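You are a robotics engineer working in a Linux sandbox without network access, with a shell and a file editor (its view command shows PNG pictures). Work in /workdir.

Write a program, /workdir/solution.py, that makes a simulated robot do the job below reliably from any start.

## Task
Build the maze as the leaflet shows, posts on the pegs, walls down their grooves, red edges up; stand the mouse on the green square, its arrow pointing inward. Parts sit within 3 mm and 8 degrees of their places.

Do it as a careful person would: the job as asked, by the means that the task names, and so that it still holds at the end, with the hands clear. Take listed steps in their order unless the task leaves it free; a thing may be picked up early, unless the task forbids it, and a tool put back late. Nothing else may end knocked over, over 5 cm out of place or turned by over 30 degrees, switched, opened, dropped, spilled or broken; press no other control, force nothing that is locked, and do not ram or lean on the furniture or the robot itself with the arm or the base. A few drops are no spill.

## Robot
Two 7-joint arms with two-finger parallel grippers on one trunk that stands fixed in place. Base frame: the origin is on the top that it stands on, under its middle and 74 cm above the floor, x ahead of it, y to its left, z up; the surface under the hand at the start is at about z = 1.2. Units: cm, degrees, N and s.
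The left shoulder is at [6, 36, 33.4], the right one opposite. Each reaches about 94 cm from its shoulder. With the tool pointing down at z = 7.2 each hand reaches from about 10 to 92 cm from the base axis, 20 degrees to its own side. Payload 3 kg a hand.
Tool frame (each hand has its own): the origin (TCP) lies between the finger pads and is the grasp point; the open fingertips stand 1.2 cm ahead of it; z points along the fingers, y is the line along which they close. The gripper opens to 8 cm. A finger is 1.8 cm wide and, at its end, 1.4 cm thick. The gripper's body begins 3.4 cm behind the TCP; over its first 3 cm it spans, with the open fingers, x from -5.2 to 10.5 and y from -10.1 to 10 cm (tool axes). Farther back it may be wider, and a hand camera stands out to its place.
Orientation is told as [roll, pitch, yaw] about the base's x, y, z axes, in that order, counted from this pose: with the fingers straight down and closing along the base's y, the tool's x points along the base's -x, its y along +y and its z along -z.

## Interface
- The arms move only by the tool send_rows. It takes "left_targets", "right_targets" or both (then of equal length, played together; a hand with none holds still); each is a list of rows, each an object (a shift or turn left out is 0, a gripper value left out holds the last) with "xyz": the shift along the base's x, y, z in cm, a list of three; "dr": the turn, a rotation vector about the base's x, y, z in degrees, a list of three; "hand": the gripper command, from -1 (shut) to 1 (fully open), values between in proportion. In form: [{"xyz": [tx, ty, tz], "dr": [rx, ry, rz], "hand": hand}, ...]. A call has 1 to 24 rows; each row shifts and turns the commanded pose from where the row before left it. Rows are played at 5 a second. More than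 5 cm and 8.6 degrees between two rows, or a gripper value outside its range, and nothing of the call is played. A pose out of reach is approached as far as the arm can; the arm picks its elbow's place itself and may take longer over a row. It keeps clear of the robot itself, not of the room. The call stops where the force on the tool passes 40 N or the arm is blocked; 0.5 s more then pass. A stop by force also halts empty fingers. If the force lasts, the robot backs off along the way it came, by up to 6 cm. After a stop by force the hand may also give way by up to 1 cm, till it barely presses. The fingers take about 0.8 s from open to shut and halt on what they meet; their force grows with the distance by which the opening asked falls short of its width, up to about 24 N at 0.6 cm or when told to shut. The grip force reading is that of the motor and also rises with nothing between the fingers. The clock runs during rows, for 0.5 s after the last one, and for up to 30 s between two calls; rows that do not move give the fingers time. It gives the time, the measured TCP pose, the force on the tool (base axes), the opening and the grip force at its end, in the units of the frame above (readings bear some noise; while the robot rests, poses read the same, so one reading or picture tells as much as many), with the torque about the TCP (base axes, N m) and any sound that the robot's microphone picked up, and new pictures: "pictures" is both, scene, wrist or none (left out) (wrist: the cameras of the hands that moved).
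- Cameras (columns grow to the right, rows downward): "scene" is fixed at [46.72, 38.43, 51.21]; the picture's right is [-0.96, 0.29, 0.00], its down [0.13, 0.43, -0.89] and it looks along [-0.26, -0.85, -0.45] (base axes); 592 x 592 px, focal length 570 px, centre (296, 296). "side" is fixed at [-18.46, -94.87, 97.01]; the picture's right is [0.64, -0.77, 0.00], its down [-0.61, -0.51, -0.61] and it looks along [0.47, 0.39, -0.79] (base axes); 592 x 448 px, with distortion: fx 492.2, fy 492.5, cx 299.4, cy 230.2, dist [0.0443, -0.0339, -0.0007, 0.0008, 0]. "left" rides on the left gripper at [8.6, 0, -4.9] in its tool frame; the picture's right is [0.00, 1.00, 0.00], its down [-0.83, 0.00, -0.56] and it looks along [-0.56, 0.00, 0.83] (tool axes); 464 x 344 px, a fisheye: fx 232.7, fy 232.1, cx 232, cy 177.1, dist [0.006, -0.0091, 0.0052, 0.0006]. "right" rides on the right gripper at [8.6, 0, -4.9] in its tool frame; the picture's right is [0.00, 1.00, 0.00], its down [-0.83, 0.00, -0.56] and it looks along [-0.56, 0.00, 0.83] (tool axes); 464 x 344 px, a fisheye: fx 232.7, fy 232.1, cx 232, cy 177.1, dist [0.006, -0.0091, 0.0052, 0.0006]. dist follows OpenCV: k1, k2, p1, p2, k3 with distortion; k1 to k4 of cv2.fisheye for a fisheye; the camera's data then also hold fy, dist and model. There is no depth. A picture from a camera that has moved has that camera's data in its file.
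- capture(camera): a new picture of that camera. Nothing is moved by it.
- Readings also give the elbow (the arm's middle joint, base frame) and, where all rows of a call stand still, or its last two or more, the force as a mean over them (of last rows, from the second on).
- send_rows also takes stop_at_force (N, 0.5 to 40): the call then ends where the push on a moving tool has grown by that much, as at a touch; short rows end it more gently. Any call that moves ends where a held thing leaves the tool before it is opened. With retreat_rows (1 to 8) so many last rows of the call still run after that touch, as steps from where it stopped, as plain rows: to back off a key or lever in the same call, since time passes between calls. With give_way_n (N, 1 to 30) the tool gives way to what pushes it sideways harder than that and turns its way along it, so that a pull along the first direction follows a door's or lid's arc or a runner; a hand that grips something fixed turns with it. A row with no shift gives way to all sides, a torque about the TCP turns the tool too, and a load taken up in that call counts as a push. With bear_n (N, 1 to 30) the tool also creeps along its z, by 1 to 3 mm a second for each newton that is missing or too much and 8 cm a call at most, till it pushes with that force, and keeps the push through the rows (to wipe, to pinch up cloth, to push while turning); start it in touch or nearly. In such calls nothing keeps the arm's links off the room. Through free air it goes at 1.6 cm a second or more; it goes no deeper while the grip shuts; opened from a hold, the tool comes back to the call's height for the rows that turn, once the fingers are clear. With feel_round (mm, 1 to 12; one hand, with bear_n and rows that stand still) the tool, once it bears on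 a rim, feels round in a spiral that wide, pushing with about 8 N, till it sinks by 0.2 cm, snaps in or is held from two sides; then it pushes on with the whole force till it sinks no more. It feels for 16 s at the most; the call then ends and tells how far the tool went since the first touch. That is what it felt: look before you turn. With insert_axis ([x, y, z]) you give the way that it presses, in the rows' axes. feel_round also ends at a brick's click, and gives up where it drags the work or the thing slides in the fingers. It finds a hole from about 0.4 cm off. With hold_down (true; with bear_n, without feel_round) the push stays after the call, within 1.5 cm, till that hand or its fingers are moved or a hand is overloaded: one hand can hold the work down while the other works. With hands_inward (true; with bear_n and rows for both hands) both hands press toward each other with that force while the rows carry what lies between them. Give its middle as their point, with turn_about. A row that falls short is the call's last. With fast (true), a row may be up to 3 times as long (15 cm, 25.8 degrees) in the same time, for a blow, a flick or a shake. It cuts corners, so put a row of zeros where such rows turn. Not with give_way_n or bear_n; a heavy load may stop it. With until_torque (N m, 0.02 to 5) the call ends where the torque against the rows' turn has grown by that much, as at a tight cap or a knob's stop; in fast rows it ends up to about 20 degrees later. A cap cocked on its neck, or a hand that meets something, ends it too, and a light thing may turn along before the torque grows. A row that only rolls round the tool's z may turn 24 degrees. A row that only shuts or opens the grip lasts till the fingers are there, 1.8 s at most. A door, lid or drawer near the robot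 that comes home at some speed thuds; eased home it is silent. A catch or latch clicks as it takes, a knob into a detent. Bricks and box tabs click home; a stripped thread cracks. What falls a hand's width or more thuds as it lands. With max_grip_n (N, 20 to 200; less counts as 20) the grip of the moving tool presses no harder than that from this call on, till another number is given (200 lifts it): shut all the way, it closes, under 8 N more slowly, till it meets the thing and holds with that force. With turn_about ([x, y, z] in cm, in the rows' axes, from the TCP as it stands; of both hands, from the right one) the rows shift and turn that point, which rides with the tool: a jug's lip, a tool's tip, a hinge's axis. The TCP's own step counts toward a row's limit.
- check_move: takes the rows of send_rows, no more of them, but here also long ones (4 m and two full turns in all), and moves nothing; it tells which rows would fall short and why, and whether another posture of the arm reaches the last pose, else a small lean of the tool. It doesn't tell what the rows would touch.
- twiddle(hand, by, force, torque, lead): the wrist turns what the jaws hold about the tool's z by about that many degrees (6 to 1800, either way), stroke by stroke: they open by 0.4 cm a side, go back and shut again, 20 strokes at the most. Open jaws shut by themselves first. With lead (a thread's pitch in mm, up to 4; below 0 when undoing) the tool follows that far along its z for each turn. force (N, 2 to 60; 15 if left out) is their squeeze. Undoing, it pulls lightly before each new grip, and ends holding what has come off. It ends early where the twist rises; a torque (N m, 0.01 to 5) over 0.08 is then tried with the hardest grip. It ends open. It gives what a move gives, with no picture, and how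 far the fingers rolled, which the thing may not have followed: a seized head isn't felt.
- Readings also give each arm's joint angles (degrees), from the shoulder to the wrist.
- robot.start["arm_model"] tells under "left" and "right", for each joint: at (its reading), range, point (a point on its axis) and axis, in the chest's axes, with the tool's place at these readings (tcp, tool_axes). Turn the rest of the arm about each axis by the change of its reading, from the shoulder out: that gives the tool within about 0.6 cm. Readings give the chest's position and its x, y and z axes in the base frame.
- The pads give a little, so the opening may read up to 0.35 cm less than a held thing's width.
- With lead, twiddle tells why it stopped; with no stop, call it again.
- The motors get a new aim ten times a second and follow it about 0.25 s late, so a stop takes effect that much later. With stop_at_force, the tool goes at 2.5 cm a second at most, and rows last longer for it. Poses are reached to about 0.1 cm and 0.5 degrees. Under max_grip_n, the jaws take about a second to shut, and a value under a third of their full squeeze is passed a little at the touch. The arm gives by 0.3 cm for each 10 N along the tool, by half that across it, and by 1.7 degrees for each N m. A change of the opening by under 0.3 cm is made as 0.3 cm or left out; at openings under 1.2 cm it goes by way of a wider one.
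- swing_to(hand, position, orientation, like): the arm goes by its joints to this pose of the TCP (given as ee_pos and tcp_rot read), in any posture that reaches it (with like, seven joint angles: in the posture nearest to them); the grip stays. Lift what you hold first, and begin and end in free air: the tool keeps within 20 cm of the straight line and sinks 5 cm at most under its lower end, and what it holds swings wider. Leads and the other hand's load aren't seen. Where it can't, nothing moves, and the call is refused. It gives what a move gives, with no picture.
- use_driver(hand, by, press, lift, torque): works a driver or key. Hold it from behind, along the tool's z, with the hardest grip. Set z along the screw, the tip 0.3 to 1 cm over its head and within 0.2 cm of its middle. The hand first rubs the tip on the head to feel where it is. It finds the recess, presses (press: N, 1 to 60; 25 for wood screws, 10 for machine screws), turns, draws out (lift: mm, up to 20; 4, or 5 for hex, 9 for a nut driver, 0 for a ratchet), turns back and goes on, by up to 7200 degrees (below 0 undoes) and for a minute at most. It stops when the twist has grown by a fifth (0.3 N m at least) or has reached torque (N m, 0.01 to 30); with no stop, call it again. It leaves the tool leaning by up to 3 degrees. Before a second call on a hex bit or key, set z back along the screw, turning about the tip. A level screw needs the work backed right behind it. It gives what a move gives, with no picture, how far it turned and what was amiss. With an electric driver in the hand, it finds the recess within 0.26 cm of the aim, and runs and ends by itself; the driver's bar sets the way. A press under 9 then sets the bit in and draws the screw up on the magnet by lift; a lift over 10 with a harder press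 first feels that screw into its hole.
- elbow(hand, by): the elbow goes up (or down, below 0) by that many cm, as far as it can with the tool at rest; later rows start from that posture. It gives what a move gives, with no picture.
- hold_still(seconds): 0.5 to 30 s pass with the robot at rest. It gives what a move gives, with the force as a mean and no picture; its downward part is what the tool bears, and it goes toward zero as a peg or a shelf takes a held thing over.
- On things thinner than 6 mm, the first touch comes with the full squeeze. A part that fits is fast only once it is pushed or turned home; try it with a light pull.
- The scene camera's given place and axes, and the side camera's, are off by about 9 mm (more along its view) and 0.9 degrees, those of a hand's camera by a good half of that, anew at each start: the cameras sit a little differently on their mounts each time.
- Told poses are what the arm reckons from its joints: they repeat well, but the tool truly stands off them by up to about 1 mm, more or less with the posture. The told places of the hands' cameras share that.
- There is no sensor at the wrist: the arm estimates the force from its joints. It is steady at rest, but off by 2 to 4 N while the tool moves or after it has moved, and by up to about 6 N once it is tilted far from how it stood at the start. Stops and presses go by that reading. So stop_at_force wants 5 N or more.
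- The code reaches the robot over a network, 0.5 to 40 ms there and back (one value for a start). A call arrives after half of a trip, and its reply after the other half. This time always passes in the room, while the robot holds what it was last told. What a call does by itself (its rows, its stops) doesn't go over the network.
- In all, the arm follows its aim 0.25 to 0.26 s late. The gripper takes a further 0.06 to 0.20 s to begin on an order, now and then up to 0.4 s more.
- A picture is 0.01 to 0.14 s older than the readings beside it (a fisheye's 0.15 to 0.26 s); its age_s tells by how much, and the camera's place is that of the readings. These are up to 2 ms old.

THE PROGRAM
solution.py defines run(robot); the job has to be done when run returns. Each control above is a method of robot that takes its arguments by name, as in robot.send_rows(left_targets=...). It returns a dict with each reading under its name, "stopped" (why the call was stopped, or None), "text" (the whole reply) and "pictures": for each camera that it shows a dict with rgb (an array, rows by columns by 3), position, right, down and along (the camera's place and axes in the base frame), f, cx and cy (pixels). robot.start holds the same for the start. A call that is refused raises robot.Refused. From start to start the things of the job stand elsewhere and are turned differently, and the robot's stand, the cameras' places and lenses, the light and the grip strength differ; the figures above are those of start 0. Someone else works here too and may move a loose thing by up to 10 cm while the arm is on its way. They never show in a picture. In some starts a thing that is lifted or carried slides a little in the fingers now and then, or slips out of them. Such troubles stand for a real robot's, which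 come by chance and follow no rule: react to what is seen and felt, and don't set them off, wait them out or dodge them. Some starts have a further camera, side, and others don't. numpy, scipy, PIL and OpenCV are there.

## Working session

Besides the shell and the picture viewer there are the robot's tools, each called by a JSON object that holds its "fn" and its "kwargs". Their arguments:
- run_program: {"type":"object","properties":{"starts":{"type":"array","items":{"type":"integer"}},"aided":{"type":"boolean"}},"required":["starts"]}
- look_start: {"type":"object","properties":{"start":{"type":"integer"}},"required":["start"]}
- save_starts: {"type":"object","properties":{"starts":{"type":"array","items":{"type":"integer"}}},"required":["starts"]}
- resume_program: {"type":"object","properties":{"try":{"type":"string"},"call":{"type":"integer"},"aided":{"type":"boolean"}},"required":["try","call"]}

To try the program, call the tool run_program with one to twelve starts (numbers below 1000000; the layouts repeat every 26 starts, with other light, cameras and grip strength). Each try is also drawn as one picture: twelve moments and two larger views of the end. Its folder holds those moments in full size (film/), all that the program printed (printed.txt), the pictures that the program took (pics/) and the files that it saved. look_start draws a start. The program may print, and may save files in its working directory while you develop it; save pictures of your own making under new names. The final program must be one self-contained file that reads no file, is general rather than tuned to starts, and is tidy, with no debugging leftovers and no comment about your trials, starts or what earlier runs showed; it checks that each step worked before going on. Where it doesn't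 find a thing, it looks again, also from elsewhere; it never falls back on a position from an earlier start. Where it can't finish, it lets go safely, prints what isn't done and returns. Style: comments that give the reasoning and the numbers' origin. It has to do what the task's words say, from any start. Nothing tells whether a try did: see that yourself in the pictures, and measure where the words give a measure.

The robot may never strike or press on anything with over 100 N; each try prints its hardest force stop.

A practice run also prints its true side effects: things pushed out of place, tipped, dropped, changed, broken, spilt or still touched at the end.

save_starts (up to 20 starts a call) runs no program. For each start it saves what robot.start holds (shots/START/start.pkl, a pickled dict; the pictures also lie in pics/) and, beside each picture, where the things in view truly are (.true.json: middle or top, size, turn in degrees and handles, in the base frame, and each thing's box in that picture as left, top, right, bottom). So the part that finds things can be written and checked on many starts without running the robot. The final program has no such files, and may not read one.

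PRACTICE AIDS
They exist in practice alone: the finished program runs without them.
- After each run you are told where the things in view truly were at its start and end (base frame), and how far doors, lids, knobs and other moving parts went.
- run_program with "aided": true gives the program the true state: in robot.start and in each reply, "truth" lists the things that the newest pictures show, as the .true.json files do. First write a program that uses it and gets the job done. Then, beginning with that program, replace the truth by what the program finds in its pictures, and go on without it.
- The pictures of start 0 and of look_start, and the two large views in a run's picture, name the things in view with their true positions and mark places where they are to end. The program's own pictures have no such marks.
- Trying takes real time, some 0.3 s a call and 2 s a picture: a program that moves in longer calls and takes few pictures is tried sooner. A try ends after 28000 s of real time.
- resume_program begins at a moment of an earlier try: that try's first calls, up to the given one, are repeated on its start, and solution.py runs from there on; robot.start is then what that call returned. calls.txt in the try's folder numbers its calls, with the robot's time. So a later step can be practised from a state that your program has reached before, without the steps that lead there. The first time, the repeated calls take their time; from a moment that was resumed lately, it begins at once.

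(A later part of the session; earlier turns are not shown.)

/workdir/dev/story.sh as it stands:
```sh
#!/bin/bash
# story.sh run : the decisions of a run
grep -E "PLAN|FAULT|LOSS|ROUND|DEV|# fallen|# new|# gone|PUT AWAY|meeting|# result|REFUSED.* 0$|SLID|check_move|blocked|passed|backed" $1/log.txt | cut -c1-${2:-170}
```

{"fn": "run_program", "kwargs": {"starts": [45,123,120,146,106,109,110,115,118,121,127,122]}}

```text
start 45: the program ran to its end; ended at 1031 s after 687 calls; force stops 0; side effects: none; picture: runs/034_start45/film.png
truly, at the start (base frame, cm): maze post middle [18.3, -61.5, 1.8], turned 24.0 degrees; maze post middle [21.1, -4.4, 1.8], turned 58.0 degrees; maze post middle [36.3, -76.4, 1.8], turned 12.0 degrees; maze post middle [10.5, -15.2, 1.8], turned 46.0 degrees; maze post middle [24.4, -73.4, 1.8], turned -80.0 degrees; maze post middle [17.5, -13.1, 1.8], turned 71.0 degrees; maze wall middle [26.0, 17.2, 1.8], turned 130.0 degrees; maze wall middle [18.8, -31.9, 1.8], turned -109.0 degrees; maze wall middle [29.9, -0.6, 1.8], turned -124.0 degrees; maze wall middle [49.3, -60.0, 1.8], turned -95.0 degrees; maze wall middle [4.0, 6.9, 1.8], turned -178.0 degrees; maze wall middle [34.0, -63.6, 1.8], turned 35.0 degrees; maze wall middle [51.3, -1.1, 1.8], turned 51.0 degrees; maze wall middle [20.6, -68.0, 1.8], turned -5.0 degrees; maze wall middle [41.4, 5.2, 1.8], turned 34.0 degrees; robot mouse middle [12.5, -59.1, 1.1], turned 3.0 degrees
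truly, at the end (base frame, cm): maze post middle [41.2, -38.2, 3.0], turned 89.0 degrees; maze post middle [31.6, -28.6, 3.0], turned 0.0 degrees; maze post middle [31.6, -19.0, 3.0], turned -90.0 degrees; maze post middle [41.2, -19.0, 3.0], turned 0.0 degrees; maze post middle [31.6, -38.2, 3.0], turned -90.0 degrees; maze post middle [41.2, -28.6, 3.0], turned 3.0 degrees; maze wall middle [22.0, -43.1, 3.0], turned -90.0 degrees; maze wall middle [22.0, -23.8, 3.0], turned -90.0 degrees; maze wall middle [41.3, -33.4, 3.0], turned -90.0 degrees; maze wall middle [46.1, -38.2, 3.0], turned 180.0 degrees; maze wall middle [22.0, -33.4, 3.0], turned -90.0 degrees; maze wall middle [26.9, -19.0, 3.0], turned 0.0 degrees; maze wall middle [31.7, -43.0, 3.0], turned -90.0 degrees; maze wall middle [36.5, -19.0, 3.0], turned 0.0 degrees; maze wall middle [36.5, -28.7, 3.0], turned -180.0 degrees; robot mouse middle [26.8, -14.3, 2.3], turned -90.0 degrees

start 123: the program ran to its end; ended at 762 s after 559 calls; force stops 0; side effects: none; picture: runs/034_start123/film.png
truly, at the start (base frame, cm): maze post middle [18.3, -61.5, 1.8], turned 24.0 degrees; maze post middle [21.1, -4.4, 1.8], turned 58.0 degrees; maze post middle [36.3, -76.4, 1.8], turned 12.0 degrees; maze post middle [10.5, -15.2, 1.8], turned 46.0 degrees; maze post middle [24.4, -73.4, 1.8], turned -80.0 degrees; maze post middle [17.5, -13.1, 1.8], turned 71.0 degrees; maze wall middle [26.0, 17.2, 1.8], turned 130.0 degrees; maze wall middle [18.8, -31.9, 1.8], turned -109.0 degrees; maze wall middle [29.9, -0.6, 1.8], turned -124.0 degrees; maze wall middle [49.3, -60.0, 1.8], turned -95.0 degrees; maze wall middle [4.0, 6.9, 1.8], turned -178.0 degrees; maze wall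 middle [34.0, -63.6, 1.8], turned 35.0 degrees; maze wall middle [51.3, -1.1, 1.8], turned 51.0 degrees; maze wall middle [20.6, -68.0, 1.8], turned -5.0 degrees; maze wall middle [41.4, 5.2, 1.8], turned 34.0 degrees; robot mouse middle [12.5, -59.1, 1.1], turned 3.0 degrees
truly, at the end (base frame, cm): maze post middle [41.2, -38.2, 3.0], turned 90.0 degrees; maze post middle [31.6, -38.2, 3.0], turned 0.0 degrees; maze post middle [31.6, -19.0, 3.0], turned -90.0 degrees; maze post middle [41.2, -19.0, 3.0], turned 91.0 degrees; maze post middle [31.6, -28.6, 3.0], turned -95.0 degrees; maze post middle [41.2, -28.6, 3.0], turned 0.0 degrees; maze wall middle [46.0, -38.2, 3.0], turned 0.0 degrees; maze wall middle [22.0, -23.8, 3.0], turned 90.0 degrees; maze wall middle [41.2, -33.4, 3.0], turned -90.0 degrees; maze wall middle [26.8, -19.0, 3.0], turned 0.0 degrees; maze wall middle [22.0, -43.0, 3.0], turned 90.0 degrees; maze wall middle [36.5, -19.0, 3.0], turned 0.0 degrees; maze wall middle [31.6, -43.0, 3.0], turned -90.0 degrees; maze wall middle [22.0, -33.5, 3.0], turned 90.0 degrees; maze wall middle [36.5, -28.7, 3.0], turned 0.0 degrees; robot mouse middle [26.8, -14.2, 2.3], turned -90.0 degrees

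start 120: the program ran to its end; ended at 790 s after 566 calls; force stops 0; side effects: none; picture: runs/034_start120/film.png
truly, at the start (base frame, cm): maze post middle [12.3, -3.7, 1.8], turned -129.0 degrees; maze post middle [38.9, 41.8, 1.8], turned 137.0 degrees; maze post middle [56.1, -25.2, 1.8], turned -89.0 degrees; maze post middle [39.1, 25.6, 1.8], turned 106.0 degrees; maze post middle [51.6, -45.5, 1.8], turned 178.0 degrees; maze post middle [24.2, 28.1, 1.8], turned -168.0 degrees; maze wall middle [47.4, 42.9, 1.8], turned 131.0 degrees; maze wall middle [20.6, -19.8, 1.8], turned -173.0 degrees; maze wall middle [14.1, 18.9, 1.8], turned -97.0 degrees; maze wall middle [26.0, -43.9, 1.8], turned 65.0 degrees; maze wall middle [16.8, 35.0, 1.8], turned -98.0 degrees; maze wall middle [21.5, -29.4, 1.8], turned -50.0 degrees; maze wall middle [46.2, 23.8, 1.8], turned 158.0 degrees; maze wall middle [40.7, -28.4, 1.8], turned -68.0 degrees; maze wall middle [6.5, 15.3, 1.8], turned 12.0 degrees; robot mouse middle [34.2, -28.7, 1.1], turned 8.0 degrees
truly, at the end (base frame, cm): maze post middle [41.2, 1.4, 3.0], turned 1.0 degrees; maze post middle [41.2, 11.0, 3.0], turned 0.0 degrees; maze post middle [41.2, -8.2, 3.0], turned 93.0 degrees; maze post middle [31.6, 11.0, 3.0], turned -90.0 degrees; maze post middle [31.6, -8.2, 3.0], turned -89.0 degrees; maze post middle [31.6, 1.4, 3.0], turned -91.0 degrees; maze wall middle [46.1, -8.1, 3.0], turned 180.0 degrees; maze wall middle [26.8, 11.0, 3.0], turned 0.0 degrees; maze wall middle [36.5, 1.4, 3.0], turned -180.0 degrees; maze wall middle [36.4, 11.0, 3.0], turned 0.0 degrees; maze wall middle [22.0, -3.4, 3.0], turned 90.0 degrees; maze wall middle [22.0, -13.1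, 3.0], turned 90.0 degrees; maze wall middle [31.7, -13.1, 3.0], turned 90.0 degrees; maze wall middle [41.2, -3.3, 3.0], turned -91.0 degrees; maze wall middle [21.9, 6.2, 3.0], turned 90.0 degrees; robot mouse middle [26.7, 15.8, 2.3], turned -90.0 degrees

start 146: the program ran to its end; ended at 901 s after 619 calls; force stops 0; side effects: none; picture: runs/034_start146/film.png
truly, at the start (base frame, cm): maze post middle [12.3, -3.7, 1.8], turned -129.0 degrees; maze post middle [38.9, 41.8, 1.8], turned 137.0 degrees; maze post middle [56.1, -25.2, 1.8], turned -89.0 degrees; maze post middle [39.1, 25.6, 1.8], turned 106.0 degrees; maze post middle [51.6, -45.5, 1.8], turned 178.0 degrees; maze post middle [24.2, 28.1, 1.8], turned -168.0 degrees; maze wall middle [47.4, 42.9, 1.8], turned 131.0 degrees; maze wall middle [20.6, -19.8, 1.8], turned -173.0 degrees; maze wall middle [14.1, 18.9, 1.8], turned -97.0 degrees; maze wall middle [26.0, -43.9, 1.8], turned 65.0 degrees; maze wall middle [16.8, 35.0, 1.8], turned -98.0 degrees; maze wall middle [21.5, -29.4, 1.8], turned -50.0 degrees; maze wall middle [46.2, 23.8, 1.8], turned 158.0 degrees; maze wall middle [40.7, -28.4, 1.8], turned -68.0 degrees; maze wall middle [6.5, 15.3, 1.8], turned 12.0 degrees; robot mouse middle [34.2, -28.7, 1.1], turned 8.0 degrees
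truly, at the end (base frame, cm): maze post middle [41.2, 1.4, 3.0], turned 180.0 degrees; maze post middle [41.2, 11.0, 3.0], turned -180.0 degrees; maze post middle [41.2, -8.2, 3.0], turned -1.0 degrees; maze post middle [31.6, 11.0, 3.0], turned 0.0 degrees; maze post middle [31.6, -8.2, 3.0], turned 0.0 degrees; maze post middle [31.6, 1.4, 3.0], turned -90.0 degrees; maze wall middle [41.3, -3.5, 3.0], turned 90.0 degrees; maze wall middle [31.6, -13.0, 3.0], turned -90.0 degrees; maze wall middle [46.0, -8.3, 3.0], turned -180.0 degrees; maze wall middle [36.4, 10.9, 3.0], turned 0.0 degrees; maze wall middle [22.0, -3.4, 3.0], turned -90.0 degrees; maze wall middle [22.0, -13.0, 3.0], turned 90.0 degrees; maze wall middle [26.8, 11.0, 3.0], turned 0.0 degrees; maze wall middle [36.4, 1.4, 3.0], turned -180.0 degrees; maze wall middle [22.0, 6.2, 3.0], turned -90.0 degrees; robot mouse middle [27.0, 15.7, 2.3], turned -90.0 degrees

start 106: the program ran to its end; ended at 1150 s after 761 calls; force stops 1, the hardest at 40 N; side effects: none; picture: runs/034_start106/film.png
truly, at the start (base frame, cm): maze post middle [40.6, -70.0, 1.8], turned 122.0 degrees; maze post middle [10.6, -3.2, 1.8], turned -163.0 degrees; maze post middle [28.6, -71.4, 1.8], turned 68.0 degrees; maze post middle [10.8, -22.0, 1.8], turned 42.0 degrees; maze post middle [49.4, -59.3, 1.8], turned 151.0 degrees; maze post middle [17.4, -2.2, 1.8], turned 179.0 degrees; maze wall middle [8.7, -8.3, 1.8], turned -11.0 degrees; maze wall middle [17.3, -31.3, 1.8], turned -100.0 degrees; maze wall middle [16.9, 7.6, 1.8], turned 149.0 degrees; maze wall middle [40.1, -56.6, 1.8], turned -124.0 degrees; maze wall middle [45.8, 12.8, 1.8], turned 117.0 degrees;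 maze wall middle [13.0, -48.0, 1.8], turned -165.0 degrees; maze wall middle [29.6, 3.0, 1.8], turned -90.0 degrees; maze wall middle [27.6, -63.5, 1.8], turned -39.0 degrees; maze wall middle [45.8, -1.2, 1.8], turned -179.0 degrees; robot mouse middle [10.6, -61.8, 1.1], turned -145.0 degrees
truly, at the end (base frame, cm): maze post middle [31.6, -38.2, 3.0], turned 180.0 degrees; maze post middle [41.2, -19.0, 3.0], turned -90.0 degrees; maze post middle [31.6, -28.6, 3.0], turned 90.0 degrees; maze post middle [41.2, -28.6, 3.0], turned 93.0 degrees; maze post middle [31.6, -19.0, 3.0], turned 89.0 degrees; maze post middle [41.2, -38.2, 3.0], turned 89.0 degrees; maze wall middle [22.0, -43.1, 3.0], turned -90.0 degrees; maze wall middle [22.0, -33.4, 3.0], turned 90.0 degrees; maze wall middle [26.8, -19.0, 3.0], turned -180.0 degrees; maze wall middle [36.5, -19.0, 3.0], turned 0.0 degrees; maze wall middle [36.4, -28.6, 3.0], turned 0.0 degrees; maze wall middle [22.0, -23.8, 3.0], turned -90.0 degrees; maze wall middle [46.0, -38.2, 3.0], turned -180.0 degrees; maze wall middle [31.6, -43.1, 3.0], turned -90.0 degrees; maze wall middle [41.3, -33.4, 3.0], turned -90.0 degrees; robot mouse middle [26.8, -14.2, 2.3], turned -90.0 degrees

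start 109: the program ran to its end; ended at 680 s after 504 calls; force stops 0; side effects: none; picture: runs/034_start109/film.png
truly, at the start (base frame, cm): maze post middle [41.8, -52.3, 1.8], turned 157.0 degrees; maze post middle [53.5, -5.0, 1.8], turned 71.0 degrees; maze post middle [5.7, -59.5, 1.8], turned 101.0 degrees; maze post middle [28.3, -3.8, 1.8], turned -62.0 degrees; maze post middle [24.7, -75.7, 1.8], turned 76.0 degrees; maze post middle [38.2, -0.7, 1.8], turned -132.0 degrees; maze wall middle [20.2, -3.0, 1.8], turned 175.0 degrees; maze wall middle [26.4, -56.2, 1.8], turned 177.0 degrees; maze wall middle [59.4, 7.0, 1.8], turned 12.0 degrees; maze wall middle [12.1, -23.7, 1.8], turned 137.0 degrees; maze wall middle [30.6, 3.7, 1.8], turned -52.0 degrees; maze wall middle [41.1, -73.5, 1.8], turned 9.0 degrees; maze wall middle [43.5, 2.9, 1.8], turned -94.0 degrees; maze wall middle [17.8, -46.8, 1.8], turned -125.0 degrees; maze wall middle [29.8, 12.6, 1.8], turned -134.0 degrees; robot mouse middle [39.0, -62.1, 1.1], turned 129.0 degrees
truly, at the end (base frame, cm): maze post middle [41.2, -38.2, 3.0], turned -90.0 degrees; maze post middle [41.2, -28.6, 3.0], turned -89.0 degrees; maze post middle [41.2, -19.0, 3.0], turned 180.0 degrees; maze post middle [31.6, -28.6, 3.0], turned 179.0 degrees; maze post middle [31.6, -19.0, 3.0], turned -178.0 degrees; maze post middle [31.6, -38.2, 3.0], turned 180.0 degrees; maze wall middle [36.4, -18.9, 3.0], turned 0.0 degrees; maze wall middle [22.0, -43.0, 3.0], turned 90.0 degrees; maze wall middle [36.4, -28.6, 3.0], turned 0.0 degrees; maze wall middle [22.0, -23.8, 3.0], turned 90.0 degrees; maze wall middle [26.8, -19.0, 3.0], turned 180.0 degrees; maze wall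 middle [31.6, -43.0, 3.0], turned -90.0 degrees; maze wall middle [41.3, -33.3, 3.0], turned -90.0 degrees; maze wall middle [22.0, -33.4, 3.0], turned 90.0 degrees; maze wall middle [46.0, -38.2, 3.0], turned 180.0 degrees; robot mouse middle [26.9, -14.3, 2.3], turned -90.0 degrees

start 110: the program ran to its end; ended at 808 s after 570 calls; force stops 0; side effects: none; picture: runs/034_start110/film.png
truly, at the start (base frame, cm): maze post middle [38.5, -30.8, 1.8], turned -105.0 degrees; maze post middle [13.5, 10.3, 1.8], turned -35.0 degrees; maze post middle [31.7, -47.6, 1.8], turned 44.0 degrees; maze post middle [16.0, -0.4, 1.8], turned -158.0 degrees; maze post middle [13.5, -20.3, 1.8], turned 107.0 degrees; maze post middle [9.6, 24.1, 1.8], turned -96.0 degrees; maze wall middle [25.8, 33.2, 1.8], turned -106.0 degrees; maze wall middle [52.8, -35.4, 1.8], turned 23.0 degrees; maze wall middle [7.3, 15.3, 1.8], turned -169.0 degrees; maze wall middle [25.1, -26.5, 1.8], turned -100.0 degrees; maze wall middle [42.6, 38.8, 1.8], turned 23.0 degrees; maze wall middle [9.7, -12.0, 1.8], turned 126.0 degrees; maze wall middle [55.9, 31.5, 1.8], turned -142.0 degrees; maze wall middle [25.1, -35.9, 1.8], turned -40.0 degrees; maze wall middle [33.1, 32.0, 1.8], turned 153.0 degrees; robot mouse middle [45.0, -24.8, 1.1], turned -82.0 degrees
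truly, at the end (base frame, cm): maze post middle [31.6, 1.4, 3.0], turned 176.0 degrees; maze post middle [31.6, 11.0, 3.0], turned 91.0 degrees; maze post middle [41.2, 11.0, 3.0], turned 0.0 degrees; maze post middle [31.6, -8.2, 3.0], turned 0.0 degrees; maze post middle [41.2, -8.2, 3.0], turned 0.0 degrees; maze post middle [41.2, 1.4, 3.0], turned 91.0 degrees; maze wall middle [22.0, 6.2, 3.0], turned 90.0 degrees; maze wall middle [26.8, 11.1, 3.0], turned -180.0 degrees; maze wall middle [36.5, 11.1, 3.0], turned 0.0 degrees; maze wall middle [41.2, -3.4, 3.0], turned -90.0 degrees; maze wall middle [36.4, 1.3, 3.0], turned -180.0 degrees; maze wall middle [46.1, -8.2, 3.0], turned 0.0 degrees; maze wall middle [22.0, -3.4, 3.0], turned 90.0 degrees; maze wall middle [22.1, -12.9, 3.0], turned -90.0 degrees; maze wall middle [31.6, -13.0, 3.0], turned 90.0 degrees; robot mouse middle [26.7, 15.9, 2.3], turned -90.0 degrees

start 115: the program ran to its end; ended at 742 s after 538 calls; force stops 1, the hardest at 40 N; side effects: none; picture: runs/034_start115/film.png
truly, at the start (base frame, cm): maze post middle [39.4, -32.1, 1.8], turned 148.0 degrees; maze post middle [34.0, 32.2, 1.8], turned 27.0 degrees; maze post middle [16.9, -30.7, 1.8], turned -3.0 degrees; maze post middle [48.6, 37.2, 1.8], turned 15.0 degrees; maze post middle [39.7, -37.7, 1.8], turned 51.0 degrees; maze post middle [29.6, 35.5, 1.8], turned -137.0 degrees; maze wall middle [39.3, 33.9, 1.8], turned 107.0 degrees; maze wall middle [52.5, -37.7, 1.8], turned 8.0 degrees; maze wall middle [16.6, 28.5, 1.8], turned 76.0 degrees; maze wall middle [12.2, -16.6, 1.8], turned -101.0 degrees; maze wall middle [47.0, 28.7, 1.8], turned -94.0 degrees; maze wall middle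 [31.3, -26.6, 1.8], turned -94.0 degrees; maze wall middle [11.1, 13.3, 1.8], turned 50.0 degrees; maze wall middle [45.7, -27.1, 1.8], turned 91.0 degrees; maze wall middle [57.0, 28.0, 1.8], turned -93.0 degrees; robot mouse middle [41.5, -44.1, 1.1], turned -132.0 degrees
truly, at the end (base frame, cm): maze post middle [31.6, 1.4, 3.0], turned 180.0 degrees; maze post middle [31.6, 11.0, 3.0], turned -180.0 degrees; maze post middle [41.2, 1.4, 3.0], turned 91.0 degrees; maze post middle [41.2, -8.2, 3.0], turned 90.0 degrees; maze post middle [31.6, -8.2, 3.0], turned -180.0 degrees; maze post middle [41.2, 11.0, 3.0], turned -90.0 degrees; maze wall middle [31.6, -12.9, 3.0], turned 90.0 degrees; maze wall middle [26.8, 11.0, 3.0], turned 0.0 degrees; maze wall middle [22.0, -3.4, 3.0], turned -90.0 degrees; maze wall middle [22.0, -12.9, 3.0], turned 90.0 degrees; maze wall middle [46.1, -8.2, 3.0], turned 180.0 degrees; maze wall middle [41.3, -3.5, 3.0], turned -90.0 degrees; maze wall middle [36.4, 11.1, 3.0], turned 0.0 degrees; maze wall middle [36.5, 1.3, 3.0], turned 180.0 degrees; maze wall middle [22.0, 6.2, 3.0], turned 90.0 degrees; robot mouse middle [26.7, 15.8, 2.3], turned -90.0 degrees

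start 118: the program ran to its end; ended at 1009 s after 692 calls; force stops 0; side effects: none; picture: runs/034_start118/film.png
truly, at the start (base frame, cm): maze post middle [36.0, -80.8, 1.8], turned -68.0 degrees; maze post middle [26.2, 1.1, 1.8], turned 53.0 degrees; maze post middle [32.4, -62.7, 1.8], turned -133.0 degrees; maze post middle [11.0, -25.2, 1.8], turned -166.0 degrees; maze post middle [38.8, -88.0, 1.8], turned -127.0 degrees; maze post middle [13.3, -15.1, 1.8], turned -154.0 degrees; maze wall middle [19.3, -10.0, 1.8], turned -107.0 degrees; maze wall middle [6.3, -72.9, 1.8], turned -62.0 degrees; maze wall middle [11.1, 4.1, 1.8], turned 11.0 degrees; maze wall middle [17.3, -74.9, 1.8], turned 137.0 degrees; maze wall middle [51.1, -3.2, 1.8], turned -151.0 degrees; maze wall middle [55.1, -72.7, 1.8], turned -31.0 degrees; maze wall middle [35.0, -3.8, 1.8], turned -32.0 degrees; maze wall middle [24.3, -73.3, 1.8], turned 100.0 degrees; maze wall middle [44.3, -11.9, 1.8], turned -117.0 degrees; robot mouse middle [15.8, -59.7, 1.1], turned -20.0 degrees
truly, at the end (base frame, cm): maze post middle [31.6, -38.6, 3.0], turned 0.0 degrees; maze post middle [31.6, -48.2, 3.0], turned 0.0 degrees; maze post middle [41.2, -38.6, 3.0], turned 0.0 degrees; maze post middle [41.2, -48.2, 3.0], turned 89.0 degrees; maze post middle [31.6, -29.0, 3.0], turned 180.0 degrees; maze post middle [41.2, -29.0, 3.0], turned -90.0 degrees; maze wall middle [22.0, -43.4, 3.0], turned 90.0 degrees; maze wall middle [22.0, -33.8, 3.0], turned -90.0 degrees; maze wall middle [22.0, -53.0, 3.0], turned -90.0 degrees; maze wall middle [36.4, -29.0, 3.0], turned -180.0 degrees; maze wall middle [41.2, -43.3, 3.0], turned -90.0 degrees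; maze wall middle [36.4, -38.6, 3.0], turned 0.0 degrees; maze wall middle [26.8, -29.0, 3.0], turned 0.0 degrees; maze wall middle [31.6, -53.1, 3.0], turned 90.0 degrees; maze wall middle [46.0, -48.2, 3.0], turned -180.0 degrees; robot mouse middle [26.8, -24.2, 2.3], turned -90.0 degrees

start 121: the program ran to its end; ended at 744 s after 537 calls; force stops 0; side effects: none; picture: runs/034_start121/film.png
truly, at the start (base frame, cm): maze post middle [37.2, -57.0, 1.8], turned -76.0 degrees; maze post middle [26.1, 16.0, 1.8], turned -33.0 degrees; maze post middle [46.0, -56.6, 1.8], turned -85.0 degrees; maze post middle [17.3, -12.3, 1.8], turned -71.0 degrees; maze post middle [25.3, -53.7, 1.8], turned -54.0 degrees; maze post middle [11.9, -3.4, 1.8], turned 63.0 degrees; maze wall middle [17.2, 16.6, 1.8], turned 160.0 degrees; maze wall middle [57.8, -56.7, 1.8], turned 17.0 degrees; maze wall middle [31.7, 3.1, 1.8], turned 14.0 degrees; maze wall middle [35.4, -46.1, 1.8], turned 90.0 degrees; maze wall middle [15.9, 27.1, 1.8], turned 8.0 degrees; maze wall middle [31.9, -68.7, 1.8], turned -118.0 degrees; maze wall middle [8.9, 9.7, 1.8], turned -169.0 degrees; maze wall middle [48.4, -49.0, 1.8], turned 125.0 degrees; maze wall middle [46.4, 23.2, 1.8], turned -136.0 degrees; robot mouse middle [19.1, -60.2, 1.1], turned 53.0 degrees
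truly, at the end (base frame, cm): maze post middle [41.2, -28.2, 3.0], turned -180.0 degrees; maze post middle [31.6, -28.2, 3.0], turned -85.0 degrees; maze post middle [31.6, -18.6, 3.0], turned -90.0 degrees; maze post middle [41.2, -18.6, 3.0], turned -180.0 degrees; maze post middle [31.6, -9.0, 3.0], turned 1.0 degrees; maze post middle [41.2, -9.0, 3.0], turned 0.0 degrees; maze wall middle [46.1, -28.3, 3.0], turned 0.0 degrees; maze wall middle [41.2, -23.3, 3.0], turned 89.0 degrees; maze wall middle [22.0, -13.9, 3.0], turned 90.0 degrees; maze wall middle [36.5, -8.9, 3.0], turned -180.0 degrees; maze wall middle [22.0, -23.4, 3.0], turned 90.0 degrees; maze wall middle [31.7, -33.0, 3.0], turned 90.0 degrees; maze wall middle [22.0, -32.9, 3.0], turned -90.0 degrees; maze wall middle [26.8, -9.0, 3.0], turned 180.0 degrees; maze wall middle [36.4, -18.6, 3.0], turned 180.0 degrees; robot mouse middle [26.8, -4.1, 2.3], turned -90.0 degrees

start 127: the program ran to its end; ended at 1059 s after 548 calls; force stops 0; side effects: none; picture: runs/034_start127/film.png
truly, at the start (base frame, cm): maze post middle [10.3, -4.7, 1.8], turned -125.0 degrees; maze post middle [31.8, 43.3, 1.8], turned 18.0 degrees; maze post middle [27.0, -29.3, 1.8], turned -157.0 degrees; maze post middle [53.4, 42.0, 1.8], turned 166.0 degrees; maze post middle [27.2, -24.5, 1.8], turned 49.0 degrees; maze post middle [58.1, 35.1, 1.8], turned 71.0 degrees; maze wall middle [25.9, 26.2, 1.8], turned -1.0 degrees; maze wall middle [27.3, -39.7, 1.8], turned -178.0 degrees; maze wall middle [11.5, 3.4, 1.8], turned -120.0 degrees; maze wall middle [58.0, -34.4, 1.8], turned -125.0 degrees; maze wall middle [41.9, 33.2, 1.8], turned 148.0 degrees; maze wall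 middle [42.3, -35.2, 1.8], turned -63.0 degrees; maze wall middle [8.4, 21.0, 1.8], turned 33.0 degrees; maze wall middle [49.9, -26.7, 1.8], turned 4.0 degrees; maze wall middle [29.1, 37.2, 1.8], turned -135.0 degrees; robot mouse middle [11.4, -18.6, 1.1], turned -60.0 degrees
truly, at the end (base frame, cm): maze post middle [41.2, 1.4, 3.0], turned 178.0 degrees; maze post middle [41.2, -8.2, 3.0], turned 89.0 degrees; maze post middle [41.2, 11.0, 3.0], turned -95.0 degrees; maze post middle [31.6, 1.4, 3.0], turned 180.0 degrees; maze post middle [31.6, 11.0, 3.0], turned -90.0 degrees; maze post middle [31.6, -8.2, 3.0], turned -180.0 degrees; maze wall middle [31.6, -12.9, 3.0], turned 90.0 degrees; maze wall middle [27.3, -39.7, 1.8], turned -178.0 degrees; maze wall middle [36.4, 11.1, 3.0], turned -179.0 degrees; maze wall middle [26.8, 11.1, 3.0], turned -180.0 degrees; maze wall middle [41.2, -3.5, 3.0], turned 90.0 degrees; maze wall middle [46.1, -8.3, 3.0], turned 0.0 degrees; maze wall middle [8.4, 21.0, 1.8], turned 33.0 degrees; maze wall middle [36.4, 1.4, 3.0], turned -180.0 degrees; maze wall middle [22.0, -12.9, 3.0], turned 90.0 degrees; robot mouse middle [11.4, -18.6, 1.1], turned -60.0 degrees
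Not finished: the wall would not go in. Still to be put in: wall at [(1, 0), (2, 0)], wall at [(2, 0), (3, 0)], mouse at [(0.5, 0.5)]

start 122: the program ran to its end; ended at 615 s after 467 calls; force stops 0; side effects: none; picture: runs/034_start122/film.png
truly, at the start (base frame, cm): maze post middle [32.5, -95.4, 1.8], turned -40.0 degrees; maze post middle [24.4, -1.1, 1.8], turned 82.0 degrees; maze post middle [6.6, -54.7, 1.8], turned -41.0 degrees; maze post middle [30.7, -7.9, 1.8], turned 160.0 degrees; maze post middle [25.3, -86.1, 1.8], turned 9.0 degrees; maze post middle [54.0, -18.5, 1.8], turned -71.0 degrees; maze wall middle [31.3, -13.4, 1.8], turned 149.0 degrees; maze wall middle [15.0, -79.4, 1.8], turned 158.0 degrees; maze wall middle [21.0, -14.7, 1.8], turned -151.0 degrees; maze wall middle [11.4, -85.0, 1.8], turned 21.0 degrees; maze wall middle [4.9, -20.5, 1.8], turned 31.0 degrees; maze wall middle [34.4, -83.2, 1.8], turned 125.0 degrees; maze wall middle [36.1, -24.0, 1.8], turned -160.0 degrees; maze wall middle [48.8, -79.4, 1.8], turned 81.0 degrees; maze wall middle [44.2, -19.2, 1.8], turned -92.0 degrees; robot mouse middle [26.2, -76.9, 1.1], turned -144.0 degrees
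truly, at the end (base frame, cm): maze post middle [31.6, -48.6, 3.0], turned 90.0 degrees; maze post middle [41.2, -39.0, 3.0], turned 90.0 degrees; maze post middle [41.2, -58.2, 3.0], turned -90.0 degrees; maze post middle [41.2, -48.6, 3.0], turned -180.0 degrees; maze post middle [31.6, -39.0, 3.0], turned 91.0 degrees; maze post middle [31.6, -58.2, 3.0], turned 0.0 degrees; maze wall middle [31.7, -63.0, 3.0], turned -90.0 degrees; maze wall middle [26.9, -39.0, 3.0], turned -180.0 degrees; maze wall middle [22.0, -53.4, 3.0], turned 90.0 degrees; maze wall middle [46.0, -58.2, 3.0], turned 0.0 degrees; maze wall middle [22.1, -63.0, 3.0], turned -90.0 degrees; maze wall middle [41.2, -53.4, 3.0], turned -90.0 degrees; maze wall middle [22.0, -43.8, 3.0], turned 90.0 degrees; maze wall middle [36.4, -48.6, 3.0], turned 0.0 degrees; maze wall middle [36.5, -39.0, 3.0], turned 180.0 degrees; robot mouse middle [26.8, -34.2, 2.3], turned -90.0 degrees
```

```bash
cd /workdir; bash dev/story.sh runs/034_start127 220 | grep -v "# result" | grep -v "# new" | awk 'NR>10' | head -50; echo; cat /tmp/h3_1.txt | cut -c1-250
```

```text
  # PLAN ('wall', (3, 2), (3, 3)) left wall [ 42.3 -35.4   1.8] ([0.0, 0.0, 2.8], [0.0, 1.0, 0.0], -10, 0, 0) 0.66 direct short 0.0
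  # PLAN ('wall', (1, 0), (1, 1)) right wall [ 58.  -34.5   1.8] ([0.0, 0.0, 2.8], [0.0, 1.0, 0.0], 0, 0, 0) 0.96 direct short 0.0
  # PLAN ('wall', (3, 1), (4, 1)) right wall [25.9 26.   1.8] ([0.0, 0.0, 2.8], [0.0, 1.0, 0.0], 0, 0, 0) 0.71 direct short 0.0
  # PLAN ('wall', (1, 1), (1, 2)) right wall [29.1 37.1  1.8] ([0.0, 0.0, 2.8], [0.0, 1.0, 0.0], 0, 0, 0) 1.47 direct short 0.0
  # REFUSED swing right [35.0, 64.0, 57.0, 71.0, -58.0, 64.0, 34.0] [37.0, 71.0, 61.0, 66.0, -62.0, 69.0, 42.0] [30.7 37.2 12.8] [ 1. -4. 53.] 0
  # check_move: right hand would fall short: row 1 (row 1: the arm would meet the other arm; short by 2.5 cm and 6.0 degrees; no clear posture reaches the last pose from here; it does with the tool turned by [9.0, 12.0, 
  # REFUSED swing right [40.0, 78.0, 68.0, 54.0, -65.0, 82.0, 42.0] [39.0, 81.0, 73.0, 56.0, -71.0, 83.0, 44.0] [31.6 36.6 11.6] [-0.  2. 47.] 0
  # REFUSED swing right [38.0, 83.0, 77.0, 56.0, -75.0, 85.0, 44.0] [38.0, 85.0, 79.0, 57.0, -78.0, 85.0, 46.0] [30.9 36.7 10.8] [ 0.  2. 47.] 0
  # check_move: right hand would fall short: row 1 (row 1: the arm would meet the other arm; short by 1.0 cm and 1.0 degrees; no clear posture reaches the last pose from here; it does with the tool turned by [10.0, 11.0,
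  # REFUSED swing right [-144.0, -91.0, -81.0, 58.0, -91.0, 88.0, 60.0] [-144.0, -93.0, -90.0, 61.0, -93.0, 88.0, 52.0] [29.1 37.1  9.3] [-0.  0. 45.] 0
  # check_move: right hand would fall short: row 1 (row 1: the arm would meet the other arm; short by 10.1 cm and 14.0 degrees; no clear posture reaches the last pose from here; it does with the tool turned by [15.0, 0.0
  # REFUSED swing right [-144.0, -79.0, -112.0, 60.0, -66.0, 72.0, 53.0] [-142.0, -78.0, -114.0, 61.0, -66.0, 74.0, 51.0] [30.3 37.3  9.8] [ 3. -0. 42.] 0
  # REFUSED swing right [-144.0, -84.0, -104.0, 61.0, -77.0, 78.0, 53.0] [-140.0, -77.0, -115.0, 61.0, -66.0, 75.0, 50.0] [29.1 37.1  9.3] [-0.  0. 45.] 0
  # check_move: right hand would fall short: row 1 (row 1: the arm would meet the other arm; short by 1.4 cm and 4.0 degrees; no clear posture reaches the last pose from here; it does with the tool turned by [11.0, 11.0,
  # FAULT no clear way for the right arm
  # PLAN ('wall', (1, 1), (1, 2)) right wall [29.1 37.1  1.8] ([0.0, 0.0, 2.8], [0.0, 1.0, 0.0], 0, 0, 0) 1.47 direct short 0.0
  # REFUSED swing right [-144.0, -84.0, -104.0, 61.0, -77.0, 78.0, 53.0] [-144.0, -85.0, -103.0, 61.0, -78.0, 79.0, 30.0] [30.1 37.4  9.8] [ 2. -1. 65.] 0
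  # check_move: right hand would fall short: row 1 (row 1: the arm would meet the other arm; short by 0.1 cm and 7.0 degrees; no clear posture reaches the last pose from here; it does with the tool turned by [14.0, 5.0, 
  # REFUSED swing right [-144.0, -84.0, -104.0, 61.0, -77.0, 78.0, 53.0] [-144.0, -85.0, -102.0, 60.0, -77.0, 79.0, 41.0] [30.  37.9 10.6] [ 3. -1. 53.] 0
  # check_move: right hand would fall short: row 1 (row 1: the arm would meet the other arm; short by 1.0 cm and 12.0 degrees; no clear posture reaches the last pose from here; it does with the tool turned by [9.0, 12.0,
  # REFUSED swing right [-144.0, -84.0, -104.0, 61.0, -77.0, 78.0, 53.0] [-144.0, -84.0, -104.0, 61.0, -76.0, 78.0, 30.0] [30.1 37.4  9.8] [ 2. -1. 65.] 0
  # REFUSED swing right [-145.0, -90.0, -95.0, 60.0, -86.0, 84.0, 30.0] [-144.0, -84.0, -105.0, 61.0, -76.0, 78.0, 7.0] [29.9 37.3  9.7] [ 1. -2. 88.] 0
  # check_move: right hand would fall short: row 1 (row 1: the arm would meet the other arm; short by 0.2 cm and 21.0 degrees; no clear posture reaches the last pose from here; it does with the tool turned by [11.0, 10.0
  # FAULT no clear way for the right arm
  # PLAN ('wall', (1, 1), (1, 2)) right wall [ 27.4 -39.8   1.8] ([0.0, 0.0, 2.8], [0.0, 1.0, 0.0], 24, 0, 0) 2.04 direct short 0.0
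  # FAULT no clear way for the right arm
  # PLAN ('wall', (1, 1), (1, 2)) right wall [11.6  3.3  1.8] ([-1.8, 0.0, 2.8], [0.0, 1.0, 0.0], -10, 0, 0) 2.37 direct short 0.0
  # PLAN ('wall', (3, 0), (4, 0)) left wall [ 27.4 -39.8   1.8] ([0.0, 0.0, 2.8], [0.0, 1.0, 0.0], 0, 0, 0) 2.52 direct short 0.0
  # FAULT no clear way for the right arm
  # PLAN ('wall', (3, 0), (4, 0)) left wall [29.1 37.1  1.8] ([0.0, 0.0, 2.8], [0.0, 1.0, 0.0], 24, 0, 0) 2.7 direct short 0.0
  # FAULT no clear way for the right arm
  # PLAN ('wall', (3, 0), (4, 0)) right wall [ 27.4 -39.8   1.8] ([1.8, 0.0, 2.8], [0.0, 1.0, 0.0], 24, 0, 0) 2.8 direct short 0.0
  # FAULT no clear way for the right arm
  # PLAN ('wall', (3, 0), (4, 0)) left wall [ 27.4 -39.8   1.8] ([0.0, 0.0, 2.8], [0.0, 1.0, 0.0], 0, 0, 0) 2.98 direct short 0.0
  # FAULT no clear way for the right arm
  # PLAN ('wall', (3, 0), (4, 0)) left wall [29.1 37.1  1.8] ([-1.8, 0.0, 2.8], [0.0, 1.0, 0.0], -10, 0, 0) 3.23 direct short 0.0
  # FAULT no clear way for the right arm
  # PLAN ('wall', (3, 0), (4, 0)) left wall [29.1 37.1  1.8] ([1.8, 0.0, 2.8], [0.0, 1.0, 0.0], 24, 0, 0) 3.52 direct short 0.0
  # FAULT no clear way for the right arm
  # PLAN ('wall', (3, 0), (4, 0)) left wall [ 27.4 -39.8   1.8] ([1.8, 0.0, 2.8], [0.0, 1.0, 0.0], 0, 0, 0) 3.6 direct short 0.0
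  # FAULT no clear way for the right arm
  # PLAN ('wall', (3, 0), (4, 0)) right wall [29.1 37.1  1.8] ([0.0, 0.0, 2.8], [0.0, 1.0, 0.0], -10, 0, 0) 3.62 direct short 0.0
  # FAULT no clear way for the right arm
  # PUT AWAY right wall
  # PLAN ('wall', (3, 0), (4, 0)) right wall [36.4 37.3  1.8] ([0.0, 0.0, 2.8], [0.0, 1.0, 0.0], 24, 0, 0) 1.26 direct short 0.0
  # PLAN ('wall', (1, 0), (2, 0)) right wall [ 27.4 -39.8   1.8] ([0.0, 0.0, 2.8], [0.0, 1.0, 0.0], -10, 0, 0) 2.98 direct short 0.0
  # FAULT no clear way for the right arm
  # PLAN ('wall', (1, 0), (2, 0)) right wall [ 27.4 -39.8   1.8] ([1.8, 0.0, 2.8], [0.0, 1.0, 0.0], 12, 0, 0) 3.72 direct short 0.0
  # FAULT no clear way for the right arm
  # PLAN ('wall', (1, 0), (2, 0)) right wall [ 27.4 -39.8   1.8] ([0.0, 0.0, 2.8], [0.0, 1.0, 0.0], 0, 0, 0) 3.89 direct short 0.0

19 wall [ 15.1 -12.9   0.5] yaw -162 up [ 0.  1. -0.] PICK l 6.9 6s
19 wall [ 10.1 -21.6   0.5] yaw -59 up [-0.  1.  0.] PICK l 7.5 2s
16 mouse [ 19.2 -12.4   1. ] yaw 23 up [-0.  0. -1.] PICK l 2.6 1s
1 wall [ 14.6 -27.8   0.5] yaw 155 up [-0.  1.  0.] DRAG r [-1.   2.8] [ 18. -29.   2. -35.  41.  75.] 26.7 | DRAG r [ 2.8 11.7] [ 13. -25.   3. -33.  41.  37.] 9.3 | PICK l 6.3 357s
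16 wall [16.9 24.   0.5] yaw -75 up [-0.  1. -0.] PICK r 7.2 6s
16 wall [ 16.  -18.9   0.5] yaw 77 up [-0.  1. -0.] PICK l 6.4 9s
1 post [ 13.5 -21.9   0.8] yaw -96 up [-0.  1. -0.] PICK l 9.7 8s
0 post [ 14.7 -25.8   0.8] yaw -110 up [0. 1. 0.] DRAG r [ 6.3 10.2] [ 15. -26.   3. -25.  45.  55.] 3.8 | PICK l 4.9 244s
4 wall [ 14.6 -24.3   0.5] yaw 6 up [-0.  1.  0.] PICK l 6.9 10s
19 post [ 15.3 -42.6   1.8] yaw 6 up [0. 0. 1.] DRAG r [  3.6 -11.5] [ 16. -43.   5.  49.  42. -58.] 4.3 | PICK r 1.6 209s
4 wall [ 10.3 -21.2   0.5] yaw 172 up [ 0.  1. -0.] DRAG l [1.1 7.9] [ 10. -21.   2.  -8.  40.  21.] 4.2 | PICK l 6.2 181s
1 wall [ 19.5 -33.6   1.8] yaw -96 up [0. 0. 1.] DRAG l [-3.3 11.5] [ 20. -32.   5.   5.  40. -13.] 3.8 | PICK l 0.9 89s
0 wall [ 17.3 -71.    0.5] yaw -117 up [0. 1. 0.] PICK r 6.0 5s
4 wall [ 16.4 -21.    1.8] yaw -17 up [0. 0. 1.] PICK l 2.4 10s
1 wall [ 11.4 -45.3   0.5] yaw -144 up [0. 1. 0.] DRAG r [ -1.9 -11.8] [  9. -48.   2.  17.  48. -37.] 6.9 | PICK r 6.5 95s
4 wall [15.6 -0.1  0.5] yaw 8 up [-0.  1. -0.] PICK r 6.6 2s
19 post [ 14.1 -46.3   0.8] yaw 122 up [-0.  1. -0.] PICK r 13.1 5s
16 mouse [ 17.5 -17.    1. ] yaw 168 up [ 0.  0. -1.] PICK l 2.7 2s
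16 post [ 12.  -21.5   0.8] yaw -13 up [-0.  1.  0.] PICK l 5.2 4s
0 post [ 16.7 -48.6   0.8] yaw -153 up [-0.  1.  0.] PICK r 8.9 4s
19 wall [ 10.6 -49.3   0.5] yaw 98 up [0. 1. 0.] PICK r 7.0 3s
16 wall [15.8 -4.5  0.5] yaw 179 up [-0.  1.  0.] PICK r 6.2 4s
0 post [ 15.3 -42.2   0.8] yaw -117 up [-0.  1.  0.] STUCK 53s
0 wall [ 12.4 -49.7   0.5] yaw -139 up [-0.  1. -0.] DRAG r [-0.6 -8. ] [ 11. -51.   2.  33.  30. -90.] 3.5 | PICK r 6.5 74s
16 wall [15.6 -9.5  0.5] yaw -19 up [-0.  1.  0.] PICK l 6.5 9s
1 post [ 12.6 -47.1   0.8] yaw 144 up [-0.  1.  0.] PICK r 15.4 3s
0 wall [ 13.3 -52.4   0.5] yaw -72 up [0. 1. 0.] PICK r 9.4 2s
1 wall [ 15.1 -18.6   1.8] yaw 80 up [0. 0. 1.] PICK l 0.6 5s
1 wall [ 15.5 -19.8   0.5] yaw 95 up [0. 1. 0.] PICK l 6.3 5s
0 wall [ 19.  -68.6   0.5] yaw 92 up [0. 1. 0.] PICK r 6.0 3s
```

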